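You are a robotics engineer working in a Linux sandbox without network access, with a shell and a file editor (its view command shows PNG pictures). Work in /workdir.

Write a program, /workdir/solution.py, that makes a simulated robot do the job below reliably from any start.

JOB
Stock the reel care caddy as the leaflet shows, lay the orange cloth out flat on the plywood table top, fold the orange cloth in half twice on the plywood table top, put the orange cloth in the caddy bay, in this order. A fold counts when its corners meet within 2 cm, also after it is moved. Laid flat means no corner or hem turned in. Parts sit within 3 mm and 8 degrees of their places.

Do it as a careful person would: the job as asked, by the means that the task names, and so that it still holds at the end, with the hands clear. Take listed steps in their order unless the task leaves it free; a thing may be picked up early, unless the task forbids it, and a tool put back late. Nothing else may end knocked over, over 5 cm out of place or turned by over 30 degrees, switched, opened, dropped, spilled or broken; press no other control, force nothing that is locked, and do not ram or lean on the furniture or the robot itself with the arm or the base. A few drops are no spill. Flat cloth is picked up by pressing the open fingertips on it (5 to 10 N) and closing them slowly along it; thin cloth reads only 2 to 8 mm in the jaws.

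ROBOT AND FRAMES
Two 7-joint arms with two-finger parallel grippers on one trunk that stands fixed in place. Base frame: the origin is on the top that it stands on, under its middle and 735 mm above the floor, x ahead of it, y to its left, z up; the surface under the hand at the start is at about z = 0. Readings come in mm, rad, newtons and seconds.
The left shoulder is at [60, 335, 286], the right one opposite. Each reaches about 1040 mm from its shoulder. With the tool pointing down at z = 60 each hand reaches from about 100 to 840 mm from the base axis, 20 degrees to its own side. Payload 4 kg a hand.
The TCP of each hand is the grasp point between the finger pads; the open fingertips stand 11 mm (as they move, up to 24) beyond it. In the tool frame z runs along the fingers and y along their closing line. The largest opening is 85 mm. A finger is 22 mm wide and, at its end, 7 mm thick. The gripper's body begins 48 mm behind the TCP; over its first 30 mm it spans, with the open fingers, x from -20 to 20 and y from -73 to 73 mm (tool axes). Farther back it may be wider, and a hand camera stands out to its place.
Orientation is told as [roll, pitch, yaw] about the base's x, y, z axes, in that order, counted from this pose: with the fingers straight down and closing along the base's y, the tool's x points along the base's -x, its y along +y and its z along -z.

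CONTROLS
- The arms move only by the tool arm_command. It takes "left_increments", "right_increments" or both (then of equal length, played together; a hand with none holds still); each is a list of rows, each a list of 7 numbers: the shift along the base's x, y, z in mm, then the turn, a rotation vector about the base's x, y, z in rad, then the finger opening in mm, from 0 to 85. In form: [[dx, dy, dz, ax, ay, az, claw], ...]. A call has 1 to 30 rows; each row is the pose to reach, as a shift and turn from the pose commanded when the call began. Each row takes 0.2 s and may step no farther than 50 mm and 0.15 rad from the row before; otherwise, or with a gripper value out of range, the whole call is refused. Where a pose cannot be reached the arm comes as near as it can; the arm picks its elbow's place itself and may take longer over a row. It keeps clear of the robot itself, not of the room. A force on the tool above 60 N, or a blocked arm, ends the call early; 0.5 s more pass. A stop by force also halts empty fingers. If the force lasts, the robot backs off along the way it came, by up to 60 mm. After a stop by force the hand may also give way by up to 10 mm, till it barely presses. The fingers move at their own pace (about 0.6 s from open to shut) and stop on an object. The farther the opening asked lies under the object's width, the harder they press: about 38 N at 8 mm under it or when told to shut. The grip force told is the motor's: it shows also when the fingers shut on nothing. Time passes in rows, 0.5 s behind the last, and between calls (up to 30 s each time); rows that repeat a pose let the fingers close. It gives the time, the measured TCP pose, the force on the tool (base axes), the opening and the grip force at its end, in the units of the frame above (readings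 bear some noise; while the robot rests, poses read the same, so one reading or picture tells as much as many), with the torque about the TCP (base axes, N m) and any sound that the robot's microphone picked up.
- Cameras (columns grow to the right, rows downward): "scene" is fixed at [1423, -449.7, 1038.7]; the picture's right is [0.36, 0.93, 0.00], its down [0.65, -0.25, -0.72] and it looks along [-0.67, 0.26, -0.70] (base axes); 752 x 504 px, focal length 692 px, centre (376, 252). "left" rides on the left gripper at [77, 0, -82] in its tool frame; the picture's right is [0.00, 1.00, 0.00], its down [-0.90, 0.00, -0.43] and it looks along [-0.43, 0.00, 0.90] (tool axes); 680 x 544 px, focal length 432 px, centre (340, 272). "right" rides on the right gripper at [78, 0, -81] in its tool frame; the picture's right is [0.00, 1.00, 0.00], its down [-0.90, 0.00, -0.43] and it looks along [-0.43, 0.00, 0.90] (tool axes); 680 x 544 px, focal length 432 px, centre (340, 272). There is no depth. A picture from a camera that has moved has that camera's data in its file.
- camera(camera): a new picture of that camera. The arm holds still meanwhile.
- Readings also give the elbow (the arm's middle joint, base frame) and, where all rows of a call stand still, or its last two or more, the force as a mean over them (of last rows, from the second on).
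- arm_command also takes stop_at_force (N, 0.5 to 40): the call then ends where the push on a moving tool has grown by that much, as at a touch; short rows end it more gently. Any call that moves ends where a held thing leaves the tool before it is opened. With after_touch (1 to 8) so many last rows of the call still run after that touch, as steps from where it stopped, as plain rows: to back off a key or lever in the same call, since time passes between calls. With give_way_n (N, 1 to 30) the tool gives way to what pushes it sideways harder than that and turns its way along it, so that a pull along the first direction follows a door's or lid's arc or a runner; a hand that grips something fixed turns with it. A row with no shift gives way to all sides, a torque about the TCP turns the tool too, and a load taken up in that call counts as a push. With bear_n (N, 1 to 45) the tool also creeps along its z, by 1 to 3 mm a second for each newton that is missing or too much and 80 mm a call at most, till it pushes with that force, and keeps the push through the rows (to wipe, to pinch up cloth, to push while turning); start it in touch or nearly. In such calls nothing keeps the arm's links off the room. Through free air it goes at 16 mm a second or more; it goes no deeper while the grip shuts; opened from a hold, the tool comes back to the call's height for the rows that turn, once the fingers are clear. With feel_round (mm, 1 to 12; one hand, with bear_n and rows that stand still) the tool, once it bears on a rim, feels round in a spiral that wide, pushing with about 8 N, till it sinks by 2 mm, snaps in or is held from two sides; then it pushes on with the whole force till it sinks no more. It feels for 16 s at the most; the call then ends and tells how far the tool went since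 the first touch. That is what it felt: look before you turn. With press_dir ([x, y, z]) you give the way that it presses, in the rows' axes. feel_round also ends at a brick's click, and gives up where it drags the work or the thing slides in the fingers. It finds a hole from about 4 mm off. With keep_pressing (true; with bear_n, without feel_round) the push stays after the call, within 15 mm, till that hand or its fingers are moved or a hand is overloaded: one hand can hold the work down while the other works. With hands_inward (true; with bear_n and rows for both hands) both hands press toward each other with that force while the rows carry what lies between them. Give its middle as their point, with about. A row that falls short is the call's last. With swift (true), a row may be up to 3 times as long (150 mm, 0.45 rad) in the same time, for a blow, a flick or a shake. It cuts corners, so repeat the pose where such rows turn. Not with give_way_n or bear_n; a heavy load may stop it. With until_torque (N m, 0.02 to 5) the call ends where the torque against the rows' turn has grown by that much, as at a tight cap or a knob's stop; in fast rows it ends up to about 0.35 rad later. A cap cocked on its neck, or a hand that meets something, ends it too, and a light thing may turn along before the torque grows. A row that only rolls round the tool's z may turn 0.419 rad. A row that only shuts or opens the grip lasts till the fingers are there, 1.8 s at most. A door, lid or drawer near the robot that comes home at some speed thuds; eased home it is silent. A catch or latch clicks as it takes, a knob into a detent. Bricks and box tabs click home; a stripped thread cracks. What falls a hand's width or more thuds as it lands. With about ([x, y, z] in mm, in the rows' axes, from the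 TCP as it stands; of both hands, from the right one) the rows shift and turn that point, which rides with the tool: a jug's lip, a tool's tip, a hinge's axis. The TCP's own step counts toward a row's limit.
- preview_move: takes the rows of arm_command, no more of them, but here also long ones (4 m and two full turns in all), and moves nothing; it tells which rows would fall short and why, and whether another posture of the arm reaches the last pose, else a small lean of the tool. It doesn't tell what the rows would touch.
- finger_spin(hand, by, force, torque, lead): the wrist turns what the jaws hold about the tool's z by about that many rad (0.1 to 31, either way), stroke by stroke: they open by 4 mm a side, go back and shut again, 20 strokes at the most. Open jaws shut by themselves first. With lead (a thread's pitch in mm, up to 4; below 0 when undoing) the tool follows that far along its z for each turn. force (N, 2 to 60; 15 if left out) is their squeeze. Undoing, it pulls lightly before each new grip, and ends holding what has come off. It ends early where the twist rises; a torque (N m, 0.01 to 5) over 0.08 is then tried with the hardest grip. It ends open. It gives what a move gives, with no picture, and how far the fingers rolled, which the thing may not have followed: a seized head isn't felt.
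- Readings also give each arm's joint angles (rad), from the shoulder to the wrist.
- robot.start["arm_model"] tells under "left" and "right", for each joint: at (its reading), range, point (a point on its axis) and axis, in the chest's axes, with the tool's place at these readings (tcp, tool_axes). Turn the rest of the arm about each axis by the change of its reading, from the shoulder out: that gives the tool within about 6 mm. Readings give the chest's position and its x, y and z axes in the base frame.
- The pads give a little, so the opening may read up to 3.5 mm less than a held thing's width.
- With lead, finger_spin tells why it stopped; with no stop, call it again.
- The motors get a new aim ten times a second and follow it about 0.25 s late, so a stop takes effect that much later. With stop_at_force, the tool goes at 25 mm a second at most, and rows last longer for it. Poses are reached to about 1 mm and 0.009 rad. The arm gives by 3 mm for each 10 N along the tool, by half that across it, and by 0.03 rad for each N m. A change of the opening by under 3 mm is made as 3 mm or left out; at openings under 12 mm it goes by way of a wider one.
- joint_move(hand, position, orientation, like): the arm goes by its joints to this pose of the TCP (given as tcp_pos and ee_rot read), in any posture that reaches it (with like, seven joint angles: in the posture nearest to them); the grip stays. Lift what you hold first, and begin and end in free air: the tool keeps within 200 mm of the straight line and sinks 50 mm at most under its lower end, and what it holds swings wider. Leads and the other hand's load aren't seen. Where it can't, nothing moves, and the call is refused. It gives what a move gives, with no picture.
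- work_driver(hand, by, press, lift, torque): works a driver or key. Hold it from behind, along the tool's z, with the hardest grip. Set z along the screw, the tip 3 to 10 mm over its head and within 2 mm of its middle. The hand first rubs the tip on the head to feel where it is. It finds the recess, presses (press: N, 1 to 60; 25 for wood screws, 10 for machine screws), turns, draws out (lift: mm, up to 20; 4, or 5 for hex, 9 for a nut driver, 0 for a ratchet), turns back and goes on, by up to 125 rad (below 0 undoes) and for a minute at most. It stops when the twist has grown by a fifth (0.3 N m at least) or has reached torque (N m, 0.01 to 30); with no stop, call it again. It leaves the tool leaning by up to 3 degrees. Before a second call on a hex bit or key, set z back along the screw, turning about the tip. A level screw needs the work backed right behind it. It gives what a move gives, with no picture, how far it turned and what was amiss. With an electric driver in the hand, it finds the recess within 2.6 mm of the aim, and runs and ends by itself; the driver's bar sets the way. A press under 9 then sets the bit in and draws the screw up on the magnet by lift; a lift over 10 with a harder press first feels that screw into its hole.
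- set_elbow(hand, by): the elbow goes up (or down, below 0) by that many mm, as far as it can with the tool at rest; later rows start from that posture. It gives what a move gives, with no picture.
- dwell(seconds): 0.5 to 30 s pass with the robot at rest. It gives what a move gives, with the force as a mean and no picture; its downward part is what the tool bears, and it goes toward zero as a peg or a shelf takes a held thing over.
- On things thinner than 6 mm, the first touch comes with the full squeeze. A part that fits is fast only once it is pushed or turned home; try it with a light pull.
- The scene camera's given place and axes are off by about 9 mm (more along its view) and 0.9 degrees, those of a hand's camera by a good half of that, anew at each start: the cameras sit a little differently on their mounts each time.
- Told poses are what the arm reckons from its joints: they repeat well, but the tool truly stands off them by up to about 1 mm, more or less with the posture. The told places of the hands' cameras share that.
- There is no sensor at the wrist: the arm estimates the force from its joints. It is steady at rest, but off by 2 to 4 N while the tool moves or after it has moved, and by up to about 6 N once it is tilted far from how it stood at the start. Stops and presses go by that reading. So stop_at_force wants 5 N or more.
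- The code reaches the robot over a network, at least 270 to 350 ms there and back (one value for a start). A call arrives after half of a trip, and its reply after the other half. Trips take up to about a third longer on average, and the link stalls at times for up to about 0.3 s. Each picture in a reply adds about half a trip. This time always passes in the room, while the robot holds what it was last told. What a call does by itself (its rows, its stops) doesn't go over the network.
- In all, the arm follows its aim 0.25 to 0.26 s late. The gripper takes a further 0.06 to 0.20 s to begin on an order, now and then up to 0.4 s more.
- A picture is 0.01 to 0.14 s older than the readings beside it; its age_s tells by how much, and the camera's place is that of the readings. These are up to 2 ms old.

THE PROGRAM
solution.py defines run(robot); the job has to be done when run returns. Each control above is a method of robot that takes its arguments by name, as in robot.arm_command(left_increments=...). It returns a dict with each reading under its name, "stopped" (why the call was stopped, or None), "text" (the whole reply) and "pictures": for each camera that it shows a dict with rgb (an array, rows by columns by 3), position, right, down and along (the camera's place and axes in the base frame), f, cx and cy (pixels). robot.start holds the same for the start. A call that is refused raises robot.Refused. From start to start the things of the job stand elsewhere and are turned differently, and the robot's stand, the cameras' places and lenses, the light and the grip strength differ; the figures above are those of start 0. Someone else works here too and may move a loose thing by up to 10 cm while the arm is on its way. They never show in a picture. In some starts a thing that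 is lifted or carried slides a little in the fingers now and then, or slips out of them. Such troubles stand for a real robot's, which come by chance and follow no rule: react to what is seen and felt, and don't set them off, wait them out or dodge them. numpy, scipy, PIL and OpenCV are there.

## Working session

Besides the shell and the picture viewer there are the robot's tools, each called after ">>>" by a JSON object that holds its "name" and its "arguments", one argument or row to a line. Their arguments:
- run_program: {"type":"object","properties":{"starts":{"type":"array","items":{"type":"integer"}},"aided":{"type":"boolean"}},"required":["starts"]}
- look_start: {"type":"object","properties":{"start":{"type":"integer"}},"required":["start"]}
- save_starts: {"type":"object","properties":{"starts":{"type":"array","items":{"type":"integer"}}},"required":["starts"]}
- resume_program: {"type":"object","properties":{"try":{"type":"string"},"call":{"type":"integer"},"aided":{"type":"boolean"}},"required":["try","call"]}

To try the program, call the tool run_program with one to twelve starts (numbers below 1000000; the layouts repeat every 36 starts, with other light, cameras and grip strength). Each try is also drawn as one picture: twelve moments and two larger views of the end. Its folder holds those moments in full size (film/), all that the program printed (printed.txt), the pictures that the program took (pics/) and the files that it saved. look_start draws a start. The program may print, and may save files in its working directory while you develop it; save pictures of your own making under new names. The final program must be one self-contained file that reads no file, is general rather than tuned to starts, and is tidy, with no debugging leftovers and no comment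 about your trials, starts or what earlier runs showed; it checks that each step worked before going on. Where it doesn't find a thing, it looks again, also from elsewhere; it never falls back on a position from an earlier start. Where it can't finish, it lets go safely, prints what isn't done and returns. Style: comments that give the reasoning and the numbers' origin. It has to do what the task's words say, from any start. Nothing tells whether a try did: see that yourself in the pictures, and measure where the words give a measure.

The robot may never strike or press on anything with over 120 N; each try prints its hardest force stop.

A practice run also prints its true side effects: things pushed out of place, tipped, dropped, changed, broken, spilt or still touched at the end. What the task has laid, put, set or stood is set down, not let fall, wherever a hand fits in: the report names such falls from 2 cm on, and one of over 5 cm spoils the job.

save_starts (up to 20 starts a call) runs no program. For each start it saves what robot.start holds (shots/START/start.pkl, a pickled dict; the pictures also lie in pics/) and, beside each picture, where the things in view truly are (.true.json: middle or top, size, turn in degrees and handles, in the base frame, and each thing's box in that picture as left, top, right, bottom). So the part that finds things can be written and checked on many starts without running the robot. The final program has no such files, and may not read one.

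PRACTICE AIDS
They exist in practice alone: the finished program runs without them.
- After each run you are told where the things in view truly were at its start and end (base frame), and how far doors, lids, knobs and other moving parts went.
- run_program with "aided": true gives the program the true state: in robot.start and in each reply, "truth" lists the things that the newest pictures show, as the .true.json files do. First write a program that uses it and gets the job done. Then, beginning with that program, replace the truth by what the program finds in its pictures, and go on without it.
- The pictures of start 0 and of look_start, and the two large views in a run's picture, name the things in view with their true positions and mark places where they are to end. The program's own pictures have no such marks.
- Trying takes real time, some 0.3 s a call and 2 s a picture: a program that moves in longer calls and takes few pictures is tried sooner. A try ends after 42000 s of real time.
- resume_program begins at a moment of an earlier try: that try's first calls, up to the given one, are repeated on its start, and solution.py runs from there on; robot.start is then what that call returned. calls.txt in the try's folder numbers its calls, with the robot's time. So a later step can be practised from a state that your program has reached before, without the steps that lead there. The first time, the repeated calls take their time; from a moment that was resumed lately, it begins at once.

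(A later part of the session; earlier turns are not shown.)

```bash
cd /workdir; cat src/80_handling.py; cat src/90_run.py
```

```text
# ------------------------------------------------------------------ handling the cloth

class Handling:
    """The looks and moves that all work on the cloth is made of."""

    def __init__(self, rig, bench):
        self.rig, self.bench = rig, bench
        self.spot = None      # where the cloth was last seen or laid
        self.held = None      # the lane that it was last laid in, while it still lies there

    def alone(self, hand, goal):
        """One hand goes to the goal, the other out of its way."""
        return travel_both(self.rig, self.bench, {hand: goal, other(hand): parking(other(hand))})

    def view_of(self, spot, height, short=0.2):
        """(hand, view) of the spot from that height, or from the next that is clear; or None."""
        hand = nearer_hand(spot)
        for height in range(height, 601, 40):
            pose = overlook(hand, spot, height, short)
            if pose is not None and self.bench.clearance(hand, pose) > 15 and self.alone(hand, pose):
                view = self.rig.look(hand)
                self.bench.find_edge(hand, view)
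                return hand, view
        return None

    def look(self, height=560):
        """Look down on the cloth till a picture shows all of it; search the table if need be."""
        spots = [to_base(self.bench.frame(), (u, v, 0)) for u, v in
                 ((380, 0), (380, -250), (380, 250), (0, -250), (-380, 0))]
        for spot in [self.spot] * (self.spot is not None) + spots:
            outline = None
            for aim in ((height, 0.2), (600, 0.22), (600, 0.08)):
                seen = self.view_of(spot, *aim)
                outline = seen and see_cloth(self.bench, *seen, spot) or outline
                if outline is None and aim[0] == 600:
                    break
                if outline is not None:
                    spot = self.spot = outline.centre
                    if outline.whole:
                        break
            if outline is not None:
                return outline
            height = 600
        raise Trouble("the cloth wasn't found")

    def holding(self, hand):
        return self.rig.opening[hand] == 0 and self.rig.width(hand) > 1.1

    def mind_the_leaflet(self):
        """Before a hand goes lower: an elbow that has strayed aside would come down on it."""
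        for hand in filter(self.bench.behind_the_rack, HANDS):
            self.rig.raise_elbow(hand)

    def touch_down(self, poses):
        """Bring the fingertips to 5 mm over these poses; False if they can't get there."""
        hover = {hand: reaching(hand, changed(pose, by=120 * UP)) for hand, pose in poses.items()}
        if not travel_both(self.rig, self.bench, {hand: hover.get(hand, parking(hand)) for hand in HANDS}):
            return False
        for up, step in ((22, 45), (5, 8)):
            self.mind_the_leaflet()
            self.rig.move({hand: [changed(pose, by=up * UP)] for hand, pose in poses.items()}, step)
        return True

    def bear(self, changes, force, steps):
        """Press the fingertips on the table while each hand goes to its (opening, shift)."""
        ways = {}
        for hand, (opening, shift) in changes.items():
            here = self.rig.pose(hand)
            ways[hand] = [here] * 7    # the push takes over a second to build up
            for share in np.minimum(np.arange(1, steps + 3) / steps, 1):
                pose = changed(here, opening=here[6] + (opening - here[6]) * share, by=shift * share)
                ways[hand].append(changed(pose, by=UP * (tip_drop(pose) - tip_drop(here))))
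        self.rig.move(ways, bear_n=force, press_dir=[0, 0, -1])

    def pinch(self, poses, kind=Hold):
        """Press the open fingertips on the cloth and close them slowly; gives the hold or None."""
        rig = self.rig
        if not self.touch_down(poses):
            return None
        # The cloth between two hands can't stretch: the inner fingertips stay where they are.
        self.bear({hand: (0, way * PINCH / 2) for hand, way in toward_each_other(poses).items()}, 8, 5)
        hold = kind({hand: rig.pose(hand) for hand in poses})
        rig.move({hand: [changed(rig.pose(hand), by=12 * UP)] for hand in poses})
        if all(map(self.holding, poses)):
            return hold
        self.smooth_out(poses)
        return None

    def withdraw(self, hands, opening, away=np.zeros(3)):
        rig = self.rig
        rig.move({hand: [changed(rig.pose(hand), opening=opening)] * 2
                  + [reaching(hand, changed(rig.pose(hand), opening=opening, by=by))
                     for by in (away + 15 * UP, away + 100 * UP)] for hand in hands}, 25)

    def smooth_out(self, hands):
        """Undo the pinches: the fingertips press on the cloth as they open, and pull it flat."""
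        rig, opening = self.rig, PINCH + 8
        rig.move({hand: [changed(rig.pose(hand), by=-8 * UP)] for hand in hands}, 8)
        ways = toward_each_other({hand: rig.pose(hand) for hand in hands})
        self.bear({hand: (opening, -way * opening / 2) for hand, way in ways.items()}, 5, 6)
        self.withdraw(hands, opening)

    def follow(self, ways, step):
        """Carry the cloth along each hand's poses. Where it slips out of a hand the call ends;
        then go on, so that the other hand still lays it down."""
        hand, first = next(iter(ways)), 0
        for _ in range(3):
            stopped = self.rig.move({hand: way[first:] for hand, way in ways.items()}, step)
            if "left the tool" not in (stopped or ""):
                break
            spans = [dist(pose[:3], self.rig.pose(hand)[:3]) for pose in ways[hand][first:]]
            first += min(np.argmin(spans) + 1, len(spans) - 1)

    def carry(self, hold, places, step=22.0):
        """Move the hold through these places."""
        stations = [hold.poses(*place) for place in places]
        self.follow({hand: [poses[hand] for poses in stations] for hand in hold.hands}, step)
        hold.middle, hold.heading, _ = places[-1]

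    def lower(self, hold, places):
        """Lay the hanging cloth down through these places."""
        self.rig.wait(0.5)   # till it hangs still
        for place in places:
            self.mind_the_leaflet()
            self.carry(hold, [place], 18)

    def stroke(self, first, last, pull):
        """Pass the shut fingertips from one point to the other. Unless pull is None, they then
        press on the cloth there and shift by that much."""
        rig, options = self.rig, []
        for hand, turned, far, tilt in itertools.product(HANDS, (0, -1, 1), np.arange(0, 1, 0.1), (0, 0.3)):
            lean = outward(hand, last) * far + unit(at(last - first, 0)) * tilt
            poses = [touching(p, heading(outward(hand, last)) + turned, lean, 0) for p in (first, last)]
            if all(workable(self.bench, {hand: changed(pose, by=UP * up)}) for pose in poses for up in (-4, 35)):
                options.append((far + tilt + 0.1 * abs(turned), hand, poses))
        for _, hand, poses in cheapest(options, 1):
            if self.alone(hand, changed(poses[0], by=35 * UP)):
                rig.go(hand, *poses, step=12)
                if pull is not None:
                    self.bear({hand: (0, pull)}, 5, 1)
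                rig.go(hand, changed(rig.pose(hand), by=40 * UP))

    def slide(self, jobs):
        """Slide the cloth for the best of these (cost, quad, target), with two fingertips pressed
        on it; gives that target and the angle turned, or None."""
        rig, plan = self.rig, slide_plan(self.bench, jobs)
        if plan is None or not self.touch_down({plan[0]: plan[1][0]}):
            return None
        hand, poses, target = plan
        for first in range(0, len(poses) - 1, 12):   # so many fit in one call
            here = rig.pose(hand)
            way = [changed(pose, by=UP * (here[2] - poses[first][2])) for pose in poses[first + 1:first + 13]]
            rig.go(hand, *[here] * 5, *way, step=30, bear_n=5, press_dir=[0, 0, -1])
        rig.go(hand, *(reaching(hand, changed(rig.pose(hand), by=up * UP)) for up in (25, 70)))
        self.spot, self.held = target.mean(0), None
        return target, poses[-1][3] - poses[0][3]


# ----------------------------------------------------------------------------- the job

STEPS = ["stocking the caddy", "laying the cloth flat", "its first fold", "its second fold",
         "putting it in the bay"]


def put_cloth_away(rig, bench, steps):
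    """Spread, fold and stow the cloth; a step that fails its check is begun again from flat."""
    bench.map_room()
    cloth = Folding(rig, bench)
    for attempt in itertools.count():
        steps[:] = STEPS[1:]
        done = cloth.flatten(attempt % 3 == 2)   # it may lie flat where it can't be folded
        for step in (cloth.first_fold, cloth.second_fold, cloth.stow):
            del steps[0]
            done = step(done)
            if not done:
                break
        else:
            steps.clear()
            return


def let_go_safely(rig):
    """Lower whatever is still held till it rests, and open the fingers."""
    for hand in HANDS:
        pose = rig.pose(hand)
        if rig.read[hand + "_grip_force"] > 8 and rig.width(hand) > 1.1:
            rig.feel_down(hand, changed(pose, z=tip_drop(pose) + 4), 6)
            rig.go(hand, changed(rig.pose(hand), opening=min(rig.width(hand) + 20, WIDE)))


def run(robot):
    rig, steps = Rig(robot), list(STEPS)
    try:
        bench = survey(rig)
        Stocking(rig, bench).stock()
        put_cloth_away(rig, bench, steps)
        travel_both(rig, bench, {hand: parking(hand) for hand in HANDS})
    except Exception as trouble:   # whatever it was, the hands must end empty and clear
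        print(f"Not done: {', '.join(steps)} ({trouble})")
        let_go_safely(rig)
        unwind_both(rig)
```

```bash
cd /workdir; cat src/75_plan.py src/77_edge.py
```

```text
# ------------------------------------------------------- planning to hang and lay the cloth

PINCH = 40.0            # opening of a pinch; it takes half of that up into the jaws
PINCH_INSET = 31.0      # from a corner along its hem: nearer, the outer finger curls the corner under

# One way to hang the cloth from two pinches and lay it down: the span between them, how far
# behind them it comes to lie, its length then, how far the fingers point toward it, and the
# pinches' path (behind and over their last place). Down a slope the hem trails from its first
# touch, about 35 mm behind its last place, and the drag pulls it straight.
Drape = namedtuple("Drape", "span behind length nod path")
SPREAD = Drape(200.0, 295.0, SIDE, 0.0, ((370, 323), (170, 146), (55, 45), (15, 18), (0, 14)))
FOLD = Drape(278.0, 143.0, SIDE / 2, 0.75, ((195, 175), (180, 150), (140, 115), (45, 38), (0, 12)))

# Where the held line comes to rest: its middle, its heading, and the way the cloth trails.
Lane = namedtuple("Lane", "middle heading trail")
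Spot = namedtuple("Spot", "cost point closing")


def fingertip(pose):
    """The spot that the shut fingers pinch: of leaning ones it is toward their lower edge."""
    x, _, z = axes_of(pose).T
    return pose[:3] + 24 * z - 8 * np.clip(x[2] / 0.15, -1, 1) * x


def tips_at(point, facing, lean, opening=0.0):
    pose = pose_at(point, facing, lean, opening)
    return changed(pose, by=point - fingertip(pose))


def touching(point, facing, lean, opening):
    """The pose whose fingertips just touch one layer of cloth there."""
    pose = tips_at(point, facing, lean, opening)
    return changed(pose, z=point[2] + 1 + tip_drop(pose))


def camera_height(pose):
    return pose[2] + axes_of(pose)[2] @ CAMERA


def toward_each_other(poses):
    """For each hand, the part along its jaws of the way toward the other hand."""
    middle = np.mean([pose[:3] for pose in poses.values()], 0)
    jaws = {hand: at(axes_of(pose)[:, 1], 0) for hand, pose in poses.items()}
    return {hand: jaws[hand] * (jaws[hand] @ unit(at(middle - pose[:3], 0))) for hand, pose in poses.items()}


def workable(bench, poses, margin=8):
    return (all(can_take(hand, pose) and bench.clearance(hand, pose) > margin
                for hand, pose in poses.items()) and (len(poses) < 2 or gap_between(poses) > 6))


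def cheapest(options, count=None):
    return sorted(options, key=lambda option: option[0])[:count]


def least_cost(options, most):
    return min([most, *(option[0] for option in options)])


def pinch_poses(bench, hand, spots):
    """(cost, pose) of pinches there. Both fingertips must touch, so they lean only sideways."""
    options = []
    for (cost, point, closing), side in itertools.product(spots, (-1, 1)):
        facing = closing + side * np.pi / 2
        tips = point + np.outer([-1, 0, 1], toward(closing)) * (PINCH / 2 + 14)
        floors = floor_under(bench.frame(), tips)
        if (twist(hand, pose_at(point, facing)) < TWIST and dist(point[:2], SHOULDER[hand][:2]) < 940
                and floors.max() == floors.min() < RACK_Z and bench.overhang(tips).max() < -3):
            for lean in np.radians(np.arange(-42, 43, 7)):
                pose = touching(at(point, floors[0]), facing, toward(facing) * lean, PINCH)
                # Bench.clearance takes the bay as filled to the brim.
                if workable(bench, {hand: changed(pose, by=UP * RACK_Z * (floors[0] > 0))}, 4):
                    options.append((cost + 3 * lean ** 2 + 0.03 * twist(hand, pose) ** 2, pose))
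    return cheapest(options)


def pinch_pairs(bench, ends, count):
    """The cheapest (cost, poses by hand) for a hand at one of the spots of each end."""
    pairs = []
    for order in (ends, ends[::-1]):
        left, right = (pinch_poses(bench, *job)[:16] for job in zip(HANDS, order))
        pairs += [(a[0] + b[0], dict(zip(HANDS, (a[1], b[1])))) for a in left for b in right]

    def apart(poses):   # also when they have shut, and each has come nearer by that
        return min(gap_between(poses), 6 + gap_between(
            {hand: changed(poses[hand], by=way * PINCH / 2)
             for hand, way in toward_each_other(poses).items()})) > 12

    return list(itertools.islice((pair for pair in cheapest(pairs) if apart(pair[1])), count))


def corner_spots(outline, corner, partner, offset):
    """Pinches that far from the tip along its hem, with both fingertips on the cloth."""
    hem = max((turn(side * np.pi / 4) @ corner.inward for side in (-1, 1)),
              key=lambda hem: hem @ (partner - corner.point))
    wanted = corner.point + hem * offset
    points, spots = grid(wanted, (45, 45), 3, 0).reshape(-1, 3), []
    for turned in np.radians(np.arange(-90, 90, 22.5)):
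        closing = heading(hem) + turned
        pads = np.array([toward(closing) * s * (PINCH / 2 + 5) + toward(closing + np.pi / 2) * t
                         for s in (-1, 0, 1) for t in (-10, 10)])
        good = points[(outline.inside(points[:, None] + pads) > 2).all(1)]
        if len(good):
            away = np.linalg.norm(good - wanted, axis=1)
            # A ridge along the hem would leave the hem creased under; one across it doesn't.
            # That matters the more, the nearer the cloth is to flat.
            spots.append(Spot(away.min() / 30 + (1 + 8 * (outline.area / SIDE ** 2) ** 2) * abs(turned),
                              good[away.argmin()], closing))
    return spots


def hem_pinches(bench, quad):
    """Pinch pairs at the ends of the quad's first hem; 13 mm inside it, the whole width of the
    fingertips is on the cloth."""
    along = unit(at(quad[1] - quad[0], 0))
    return pinch_pairs(bench, [
        [Spot(0, at(corner, 0) + way * PINCH_INSET + np.cross(UP, along) * 13, heading(along))]
        for corner, way in ((quad[0], along), (quad[1], -along))], 1)


def middle_pinches(bench, quad):
    """Pinch pairs that raise a ridge along the line half way from the quad's first hem."""
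    ends = at(quad[0] + quad[3], 0) / 2, at(quad[1] + quad[2], 0) / 2
    along = unit(ends[1] - ends[0])
    # A pinch that is turned a little can lean toward its shoulder, and so reaches farther.
    return pinch_pairs(bench, [
        [Spot(20 * turned ** 2, end + way * (SIDE - FOLD.span) / 2, heading(along) + np.pi / 2 + turned)
         for turned in np.radians([0, -6, 6, -12, 12])] for end, way in zip(ends, (along, -along))], 2)


def each_hem(quad):
    return [np.roll(quad, k, 0) for k in range(4)]


def laid_quad(lane, drape):
    """The corners as the cloth lies then, counterclockwise."""
    return rectangle(lane.middle + lane.trail * (drape.behind - drape.length), lane.trail, drape.length, SIDE)


def rectangle(hem, axis, length, width):
    """The corners, counterclockwise, beginning with the two of the hem whose middle is given."""
    return to_base([*hem[:2], heading(axis)],
                   [[s * length, t * width / 2, 0] for s, t in ((0, 1), (0, -1), (1, -1), (1, 1))])


def to_the_left(lane):
    """1 if the cloth trails to the left of the held line, else -1."""
    return np.cross(toward(lane.heading), lane.trail)[2]


class Hold:
    """The hands on the cloth as one frame. Its places are (middle of the pinches, heading of
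    their line, nod of the fingers to the left of it). The hands lean as little as they can."""

    def __init__(self, poses):
        self.hands = list(poses)
        tips = np.array([fingertip(pose) for pose in poses.values()])
        self.middle, self.span = at(tips.mean(0), 0), dist(tips[0, :2], tips[-1, :2])
        self.heading = heading(tips[-1] - tips[0]) if self.span else poses[self.hands[0]][3]
        self.grips = {hand: (axes_of(pose), pose[3]) for hand, pose in poses.items()}
        self.first_heading = self.heading

    def hand_at(self, hand, point, angle, nod, lean):
        """The pose with that nod, leaning by that much more away from its shoulder."""
        return tips_at(point, self.grips[hand][1] + angle - self.first_heading,
                       toward(angle + np.pi / 2) * nod + outward(hand, point) * lean)

    def reaching(self, hand, *place):
        """That pose with the least lean that keeps the wrist in reach."""
        lean = 0.0
        while True:
            pose = self.hand_at(hand, *place, lean)
            beyond = dist(wrist_of(pose), SHOULDER[hand]) - LONGEST + 4
            if beyond <= 0 or lean > 1.3:
                return pose
            lean += beyond / WRIST_BACK + 0.03   # it takes at least the first part

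    def poses(self, middle, angle, nod):
        # Hands that are in each other's way nod apart. If one leaned along the line toward the
        # other, it would turn its corner of the cloth under.
        for apart in np.arange(0, 0.9, 0.08):
            poses = {}
            for hand, side in zip(self.hands, (-1, 1)):
                point = middle + toward(angle) * side * self.span / 2
                own = np.sign(np.cross(toward(angle), outward(hand, point))[2])
                poses[hand] = self.reaching(hand, point, angle, nod + own * apart)
            if len(poses) < 2 or gap_between(poses) > 12:
                break
        return poses

    def lead(self, lane):
        """How far the fingers swing ahead on their way down the lane."""
        return 0.0

    def awkwardness(self, lane, drape):
        """What speaks against the hands' poses at the lane's end."""
        return 0.0

    def laying(self, lane, drape):
        """The places down the lane."""
        last, lead = self.heading + wrap(lane.heading - self.heading), self.lead(lane)
        return [(lane.middle + lane.trail * back + UP * up, last,
                 (drape.nod - lead * (1 - back / drape.path[0][0])) * to_the_left(lane))
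                for back, up in drape.path]

    def way_to(self, bench, lane, drape):
        """The places from the pinches up, over and down the lane; or None."""
        down = self.laying(lane, drape)
        top, last, nod = down[0]
        over = [(self.middle + (top - self.middle) * t, self.heading + (last - self.heading) * t, nod * t)
                for t in np.linspace(0, 1, 7)]

        def brushes(places):
            return bench.over_tall_things(np.array([p + toward(angle) * SIDE * t for p, angle, _ in places
                                                    for t in np.linspace(-0.45, 0.45, 7)]))

        z = drape.path[0][1] + 15 + TALLEST * brushes(over[1:])
        way = ([(at(self.middle, up), self.heading, 0) for up in (40, z / 2)]
               + [(at(p, z), *angles) for p, *angles in over] + down)
        checks = [down[-1], *down[:3], *way[1:8:2], way[0], way[2], (at(lane.middle, 130), *down[0][1:])]
        return way if not brushes(down[:3]) and self.can_follow(bench, checks) else None

    def can_follow(self, bench, places):
        return all(workable(bench, poses, 4) and min(map(camera_height, poses.values())) > 35
                   for poses in (self.poses(*place) for place in places))


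class HemHold(Hold):
    """A hold near the ends of a hem. Each pinch is a short ridge across the hem. If its outer end
    comes down first, the corner beside it is dragged under; so that end is to land raised."""

    RAISED = 0.25

    def __init__(self, poses, centre):
        super().__init__(poses)
        # 1 if the cloth lies well to the left of the line, -1 if to the right.
        self.side = np.clip(np.cross(toward(self.heading), centre - self.middle)[2] / 80, -1, 1)

    def turns_over(self, lane):
        """1 if the cloth gets its other face up in that lane, -1 if not, between if unsure."""
        return -self.side * to_the_left(lane)

    def ridges(self, lane):
        """By hand, in its tool's axes: the way along its ridge that leads down the lane."""
        ahead = turn(self.first_heading - lane.heading) @ -lane.trail
        return {hand: R.T @ toward(facing) * np.sign(toward(facing) @ ahead)
                for hand, (R, facing) in self.grips.items()}

    def lead(self, lane):
        # Beyond 0.8 rad a camera on the hand's lower side would meet the table.
        pinched = max(np.arcsin(ridge[2]) for ridge in self.ridges(lane).values())
        return np.clip(pinched + self.RAISED, 0, 0.8) * (self.turns_over(lane) < 0.5)

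    def awkwardness(self, lane, drape):
        # Jaws that slant can't smooth the ridge out: only one fingertip touches.
        axes = {hand: axes_of(pose) for hand, pose in self.poses(*self.laying(lane, drape)[-1]).items()}
        low = [max(self.RAISED - axes[hand][2] @ ridge, 0) for hand, ridge in self.ridges(lane).items()]
        return (16 * np.square(low).sum() * (self.turns_over(lane) < 0.5)
                + sum(8 * R[2, 1] ** 2 + 30 * max(np.arccos(-R[2, 2]) - 0.85, 0) ** 2 for R in axes.values()))


class RidgeHold(Hold):
    """A hold on a ridge along the line: the hands only nod about it, so that it stays straight."""

    def hand_at(self, hand, point, angle, nod, lean):
        nod += lean * np.sign(np.cross(toward(angle), outward(hand, point))[2])
        R = cv2.Rodrigues(toward(angle) * nod)[0] @ turn(angle - self.first_heading) @ self.grips[hand][0]
        pose = pose_of(point, R, 0.0)
        pose = tips_at(point, pose[3], pose[4:6])
        return changed(pose, z=max(pose[2], tip_drop(pose) + 3))


class Lanes:
    """The places where cloth can be laid in one way, best first. then(quad) is the cost of
    taking it up from there for the next step."""

    def __init__(self, bench, drape, then):
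        self.bench, self.drape = bench, drape
        self.then = functools.cache(lambda k: then(laid_quad(self.all[k][1], drape)))
        middles = bench.cells[::4, ::4].reshape(-1, 3)
        middles, self.all = middles[bench.cloth_room(middles) > 25], []
        # From the left hand's pinch to the right hand's is the base's -y, give or take 105 degrees.
        for angle, side in itertools.product(np.radians(np.arange(-195, 16, 15)), (-1, 1)):
            trail = np.cross(UP, toward(angle)) * side
            quad = laid_quad(Lane(np.zeros(3), angle, trail), drape)
            room, landing = (bench.cloth_room(middles[:, None] + border_of(quad, 5) + trail * back).min(1)
                             for back in (0, 35))
            cost = np.maximum(60 - np.minimum(room, landing + 15), 0) / 15 + 100 * (room < 32) + 100 * (landing < 12)
            for hand, end in zip(HANDS, (-0.5, 0.5)):
                # With the fingers plumb an arm reaches 720 mm; in the air it may lean for more.
                for back, easy in ((0, 700), (drape.path[0][0], 840)):
                    point = middles + toward(angle) * end * drape.span + trail * (back - WRIST_BACK * np.sin(drape.nod))
                    reach = np.linalg.norm((point - SHOULDER[hand])[:, :2], axis=1)
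                    cost += (np.maximum(np.maximum(reach - easy, 430 - reach), 0) / 150) ** 2
                cost += (np.linalg.norm((middles + quad.mean(0) - SHOULDER[hand])[:, :2], axis=1) / 800) ** 4
                # The knuckles of a hand that nods are low, 85 mm behind the cloth.
                knuckles = from_base(bench.frame(), middles + toward(angle) * end * drape.span - trail * 85)
                cost += drape.nod * (np.maximum(40 - outside_box(knuckles, *WALLS), 0) / 10
                                     + 100 * (knuckles[:, 1] > -40) * (np.abs(knuckles[:, 0]) < 400))
            self.all += [(cost[k], Lane(middles[k], angle, trail)) for k in np.argsort(cost)[:16] if cost[k] < 15]
        self.all = cheapest(self.all)

    def best(self, hold, extra=lambda lane: 0):
        """(cost, lane, way) of the best one that these hands can follow; extra is a further cost."""
        best = 50.0, None, None
        for cost, k in cheapest((cost + 0.25 * abs(wrap(lane.heading - hold.heading)) + extra(lane), k)
                                for k, (cost, lane) in enumerate(self.all)):
            if cost > best[0] - 0.3:
                break
            lane = self.all[k][1]
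            cost += hold.awkwardness(lane, self.drape)
            way = cost < best[0] - 0.3 and hold.way_to(self.bench, lane, self.drape)
            if way and cost + self.then(k) < best[0]:
                best = cost + self.then(k), lane, way
        return best


def fold_plan(bench, lanes, quad):
    """(poses, lane, way) to lift the flat cloth by its middle line and lay it doubled; or None."""
    for _, poses in cheapest(pair for hem in each_hem(quad)[:2] for pair in middle_pinches(bench, hem)):
        _, lane, way = lanes.best(RidgeHold(poses))
        if lane:
            return poses, lane, way
    return None


def fold_places(bench, lanes, quad):
    """(cost, quad) of nearby places from which the flat cloth can be folded, with some reach to spare."""
    shifts, leans = grid((0, 0), (240, 240), 6, 0).reshape(-1, 3), np.radians(np.arange(-42, 43, 7))
    middles, places = at(quad.mean(0), 0) + shifts, []
    for turned in np.radians(np.arange(-45, 45, 7.5)):
        shape = (quad - quad.mean(0)) @ turn(turned).T
        room = bench.cloth_room(middles[:, None] + border_of(shape, 8)).min(1)
        for along in (unit(hem[1] - hem[0]) for hem in each_hem(shape)):
            wrists = (WRIST_BACK + 24) * (np.outer(np.cos(leans), UP) + np.outer(np.sin(leans), along))
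            cost = (np.linalg.norm(shifts, axis=1) / 150 + 4 * abs(turned)
                    + np.maximum(25 - room, 0) / 10 + 100 * (room < 10))
            for hand, end in zip(HANDS, (-0.5, 0.5)):
                spare = LONGEST - np.linalg.norm(
                    middles[:, None] + along * end * FOLD.span + wrists - SHOULDER[hand], axis=2)
                cost += (2 * leans ** 2 + np.maximum(20 - spare, 0) / 8 + 100 * (spare < 4)).min(1)
            places += [(cost.min(), middles[cost.argmin()] + shape)] * bool(cost.min() < 12)
    return list(itertools.islice((place for place in cheapest(places, 12)
                                  if fold_plan(bench, lanes, place[1])), 2))


# -------------------------------------------- planning to take folded cloth by its faces

# A pinch from above shifts folded layers against each other by 10 mm and more. So folded cloth
# is slid till a hem juts over the table's edge, and is taken there between the flat pads.
# Its four corners are listed counterclockwise, beginning with the two of that hem.
JUT = 15.5              # even limp cloth stands out this far; from 20 mm on it may hang down
PRESS_BACK = 70.0       # the fingertips slide it from there: more cloth before them would buckle

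# A hand on a hem: how far its fingers are turned off square, and the side that its camera is on.
Clamp = namedtuple("Clamp", "hand yaw side")


def axis_of(quad):
    """The way from the hem into the cloth."""
    return unit(at(quad[2] + quad[3] - quad[0] - quad[1], 0))


def length_of(quad):
    return dist(quad[:2].mean(0), quad[2:].mean(0))


def hem_first(quad, axis):
    return max(each_hem(quad), key=lambda rolled: axis_of(rolled) @ axis)


def slide_ways(quad, target):
    """(cost, points, headings) of curves for the pressed spot. Cloth that is pulled near one end
    swings in behind like a trailer; what it must be turned beyond that may wrinkle it."""
    axes = axis_of(quad), axis_of(target)
    start, end = (at(q[:2].mean(0), 0) + axis * PRESS_BACK for q, axis in zip((quad, target), axes))
    length, span, angle = length_of(quad), dist(start, end), heading(axes[0])
    arm, limp = length / 2 - PRESS_BACK, 2 * (length / SIDE) ** 3
    swing = arm / (arm ** 2 + (length ** 2 + dist(*quad[:2]) ** 2) / 12)   # rad for each mm aside
    t = np.linspace(0, 1, 3 + int(max(span / 16, abs(wrap(heading(axes[1]) - angle)) / 0.08)))[:, None]
    for lead, tail in itertools.product((0, 0.35, 0.7), repeat=2):
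        points = ((1 - t) ** 3 * start + 3 * (1 - t) ** 2 * t * (start - axes[0] * lead * span)
                  + 3 * (1 - t) * t ** 2 * (end + axes[1] * tail * span) + t ** 3 * end)
        angles, cost = [angle], 0.0
        for x, y, _ in np.diff(points, axis=0):
            c, s = np.cos(angles[-1]), np.sin(angles[-1])
            angles.append(angles[-1] - swing * (c * y - s * x))
            cost += np.hypot(x, y) / 500 + limp * max(c * x + s * y, 0) / 60   # pushing wrinkles it too
        forced = wrap(heading(axes[1]) - angles[-1])
        for first, last in ((0, 1), (0, 0.55), (0.3, 0.7)):
            yield (cost + abs(forced) * (limp + 0.05 / (last - first)), points,
                   angles + forced * np.clip((t[:, 0] - first) / (last - first), 0, 1))


def free_slides(bench, jobs):
    """Of all ways for these (cost, quad, target), those that keep clear: (cost, target, stations)."""
    for cost, quad, target, points, angles in cheapest(
            (cost + extra, quad, target, points, angles) for cost, quad, target in jobs
            for extra, points, angles in slide_ways(quad, target)):
        border = from_base([*points[0, :2], angles[0]], border_of(quad, 8))
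        swept = np.array([to_base([*p[:2], angle], border) for p, angle in zip(points, angles)])
        room, jut = bench.sliding_room(swept).min(1), bench.overhang(swept).max(1)
        if room.min() > min(room[0] - 3, 5) and jut.max() < max(jut[0], JUT) + 18:
            yield cost, target, list(zip(points, angles))


def pressing(bench, hand, stations, turned):
    """Poses with both fingertips on the cloth at each station, or None."""
    poses = []
    for point, angle in stations:
        way = toward(angle + turned)
        way *= np.sign(way @ outward(hand, point))
        lean = least_lean(hand, at(point, 30), way)
        poses.append(touching(at(point, 2), angle + turned, way * min(lean, 1), 70))
        if lean > 0.75 or not workable(bench, {hand: poses[-1]}):
            return None
    return poses


def slide_plan(bench, jobs):
    """(hand, poses, target) for the best of these (cost, quad, target), or None."""
    for _, target, stations in itertools.islice(free_slides(bench, jobs), 40):
        plans = []
        for hand, turned in itertools.product(HANDS, np.radians(np.arange(0, 360, 30))):
            poses = pressing(bench, hand, stations, turned)
            if poses:
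                plans.append((max(np.hypot(*pose[4:6]) + 0.05 * twist(hand, pose) ** 2 for pose in poses)
                              + 0.1 * abs(np.sin(turned)), hand, poses))
        if plans:
            return *cheapest(plans)[0][1:], target
    return None


def clamping(clamp, tip, axis, path, opening=0.0):
    """Poses for each (along the axis, up, degrees) of the path, with the fingertips that far from
    the tip, and the fingers pitched down by that much about the hem."""
    z = turn(clamp.yaw) @ axis
    x = np.cross(z, UP) * clamp.side
    poses = []
    for along, up, degrees in path:
        R = cv2.Rodrigues(np.cross(UP, axis) * np.radians(degrees))[0] @ np.column_stack([x, np.cross(z, x), z])
        poses.append(pose_of(tip + axis * along + UP * up - 24 * R[:, 2], R, opening))
    return poses


def taking(clamp, tip, axis):
    """From above, round the hem and onto it; 12 degrees keep the lower finger off the table."""
    return clamping(clamp, tip, axis, ((-40, 130, 60), (-45, 60, 25), (-35, 2, 12), (0, 2, 12)), 50)


def folding_over(bench, clamp, tip, axis, depth, length, aside):
    """(cost, poses that lay the held hem on the far one, poses that let go). The arch is so low
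    that the cloth hangs slack, and what lies on the table stays there."""
    # Stowing shifts the upper layers by 7 mm away from the loose side; half of that is made up for.
    end, axis = length - 2 * depth, turn(-np.sign(aside) * 3.5 / length) @ axis
    return [(0, clamping(clamp, tip, axis, (
        (8, 25, 45), (30, 52, 80), (70, 75, 90), (130, 85, 90), (190, 75, 90), (end - 40, 52, 92),
        (end - 18, 26, 108), (end - 3, 13, 130))), clamping(clamp, tip + axis * end, axis, (
            (-1, 14, 130), (-1, 14, 130), (35, 14, 130), (45, 80, 110)), 12))]


def into_bay(bench, clamp, tip, axis, depth, length, aside):
    """The same for hanging the cloth and laying it along the bay. It lands 20 mm inside one wall
    and is dragged 40 mm, which pulls it straight. Close to its shoulder the hand must slant."""
    caddy, hang = bench.frame(), length - depth
    for (steep, pitch), way in itertools.product(((90, 55), (90, 68), (70, 55), (55, 55), (45, 50)), (-1, 1)):
        trail = toward(caddy[2]) * way
        middle = to_base(caddy, at(BAY_MIDDLE, BAY_Z)) + np.cross(trail, UP) * aside
        end = middle + trail * (BAY_HALF[0] - 60 - hang)
        near = middle + trail * np.clip((tip - middle) @ trail, -110, 110)   # round the arm's foot
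        lift = clamping(clamp, tip, axis, ((8, 30, 45), (35, 90, 80), (70, hang + 70, 90)))
        over = clamping(clamp, near, unit(axis + trail), ((0, hang + 62, max(steep, 70)),))
        bend = (90 - steep) / 3   # from slanting fingers it hangs that far before them
        down = clamping(clamp, end, trail, (
            (hang + 50 - bend, hang + 55, steep), (hang + 48 - bend, hang + 15, steep),
            (hang + 10 - bend, hang - 25, steep), (70, 65, steep - (steep - pitch) / 7),
            (25, 28, (steep + pitch) / 2), (0, 11, pitch)))
        leave = clamping(clamp, end, trail, ((-1, 12, pitch), (-1, 12, pitch), (-28, 18, pitch + 7),
                                             (-32, 90, min(steep, 75))), 16)
        yield (pitch - steep + 35) / 60 + 0.03 * twist(clamp.hand, down[0]) ** 2, lift + over + down, leave


def clamp_plan(bench, quad, aside, then):
    """(cost, hand, poses to take the hem, to lay it, to let go) or None. The hand takes it that
    far to the right of its middle; then is folding_over or into_bay."""
    axis, hem, plans = axis_of(quad), at(quad[:2].mean(0), 0), []
    for yaw, hand, side in itertools.product(np.radians([0, -7, 7, -14, 14, -21, 21, -28, 28, -35, 35]), HANDS, (-1, 1)):
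        if 3 * yaw ** 2 > least_cost(plans, np.inf):
            break
        # The pad is 22 mm wide; its nearer corner stays 2.5 mm off the table.
        clamp, tip = Clamp(hand, yaw, side), hem + np.cross(axis, UP) * aside
        depth = (bench.overhang(tip) - 2.5 - 11 * abs(np.sin(yaw))) / (axis @ bench.edge[1])
        take = taking(clamp, tip + axis * depth, axis)
        if all(can_take(hand, pose) for pose in take):
            for cost, lay, leave in then(bench, clamp, tip + axis * depth, axis, depth, length_of(quad), aside):
                knots = unwound(hand, take + lay + leave)
                # Bench.clearance takes the bay as filled to the brim.
                if all(workable(bench, {hand: changed(pose, z=max(pose[2], 70))}, 4)
                       for pose in [*knots, *(knots[1:] + knots[:-1]) / 2]):
                    plans.append((cost + 3 * yaw ** 2 + 0.03 * twist(hand, take[-1]) ** 2
                                  + 4 * max(wrist_bend(hand, take[-2]) - 1.75, 0), hand, take, lay, leave))
                    break
    return cheapest(plans)[0] if plans else None


def edge_places(bench, length, then):
    """(cost, quad) of places at the edge where cloth of that length can be taken, and 20 mm to
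    either side of which it can too."""
    middle, inward = bench.edge
    quads = [rectangle(middle + np.cross(inward, UP) * along - inward * JUT, inward, length, SIDE / 2)
             for along in np.arange(-700, 701, 20)]
    costs = np.array([(bench.sliding_room(border_of(quad, 10)).min() > -10
                       and clamp_plan(bench, quad, 0, then) or [np.inf])[0] for quad in quads])
    return [(2 * cost, quad) for cost, quad in zip(maximum_filter1d(costs, 3), quads) if cost < np.inf]


def at_the_edge(bench, places, jut):
    """The places, moved to where the edge was last seen."""
    inward = bench.edge[1]
    hems = [(cost, at(quad[:2].mean(0), 0), length_of(quad)) for cost, quad in places]
    return [(cost, rectangle(hem + inward * (bench.overhang(hem) - jut), inward, length, SIDE / 2))
            for cost, hem, length in hems]
```

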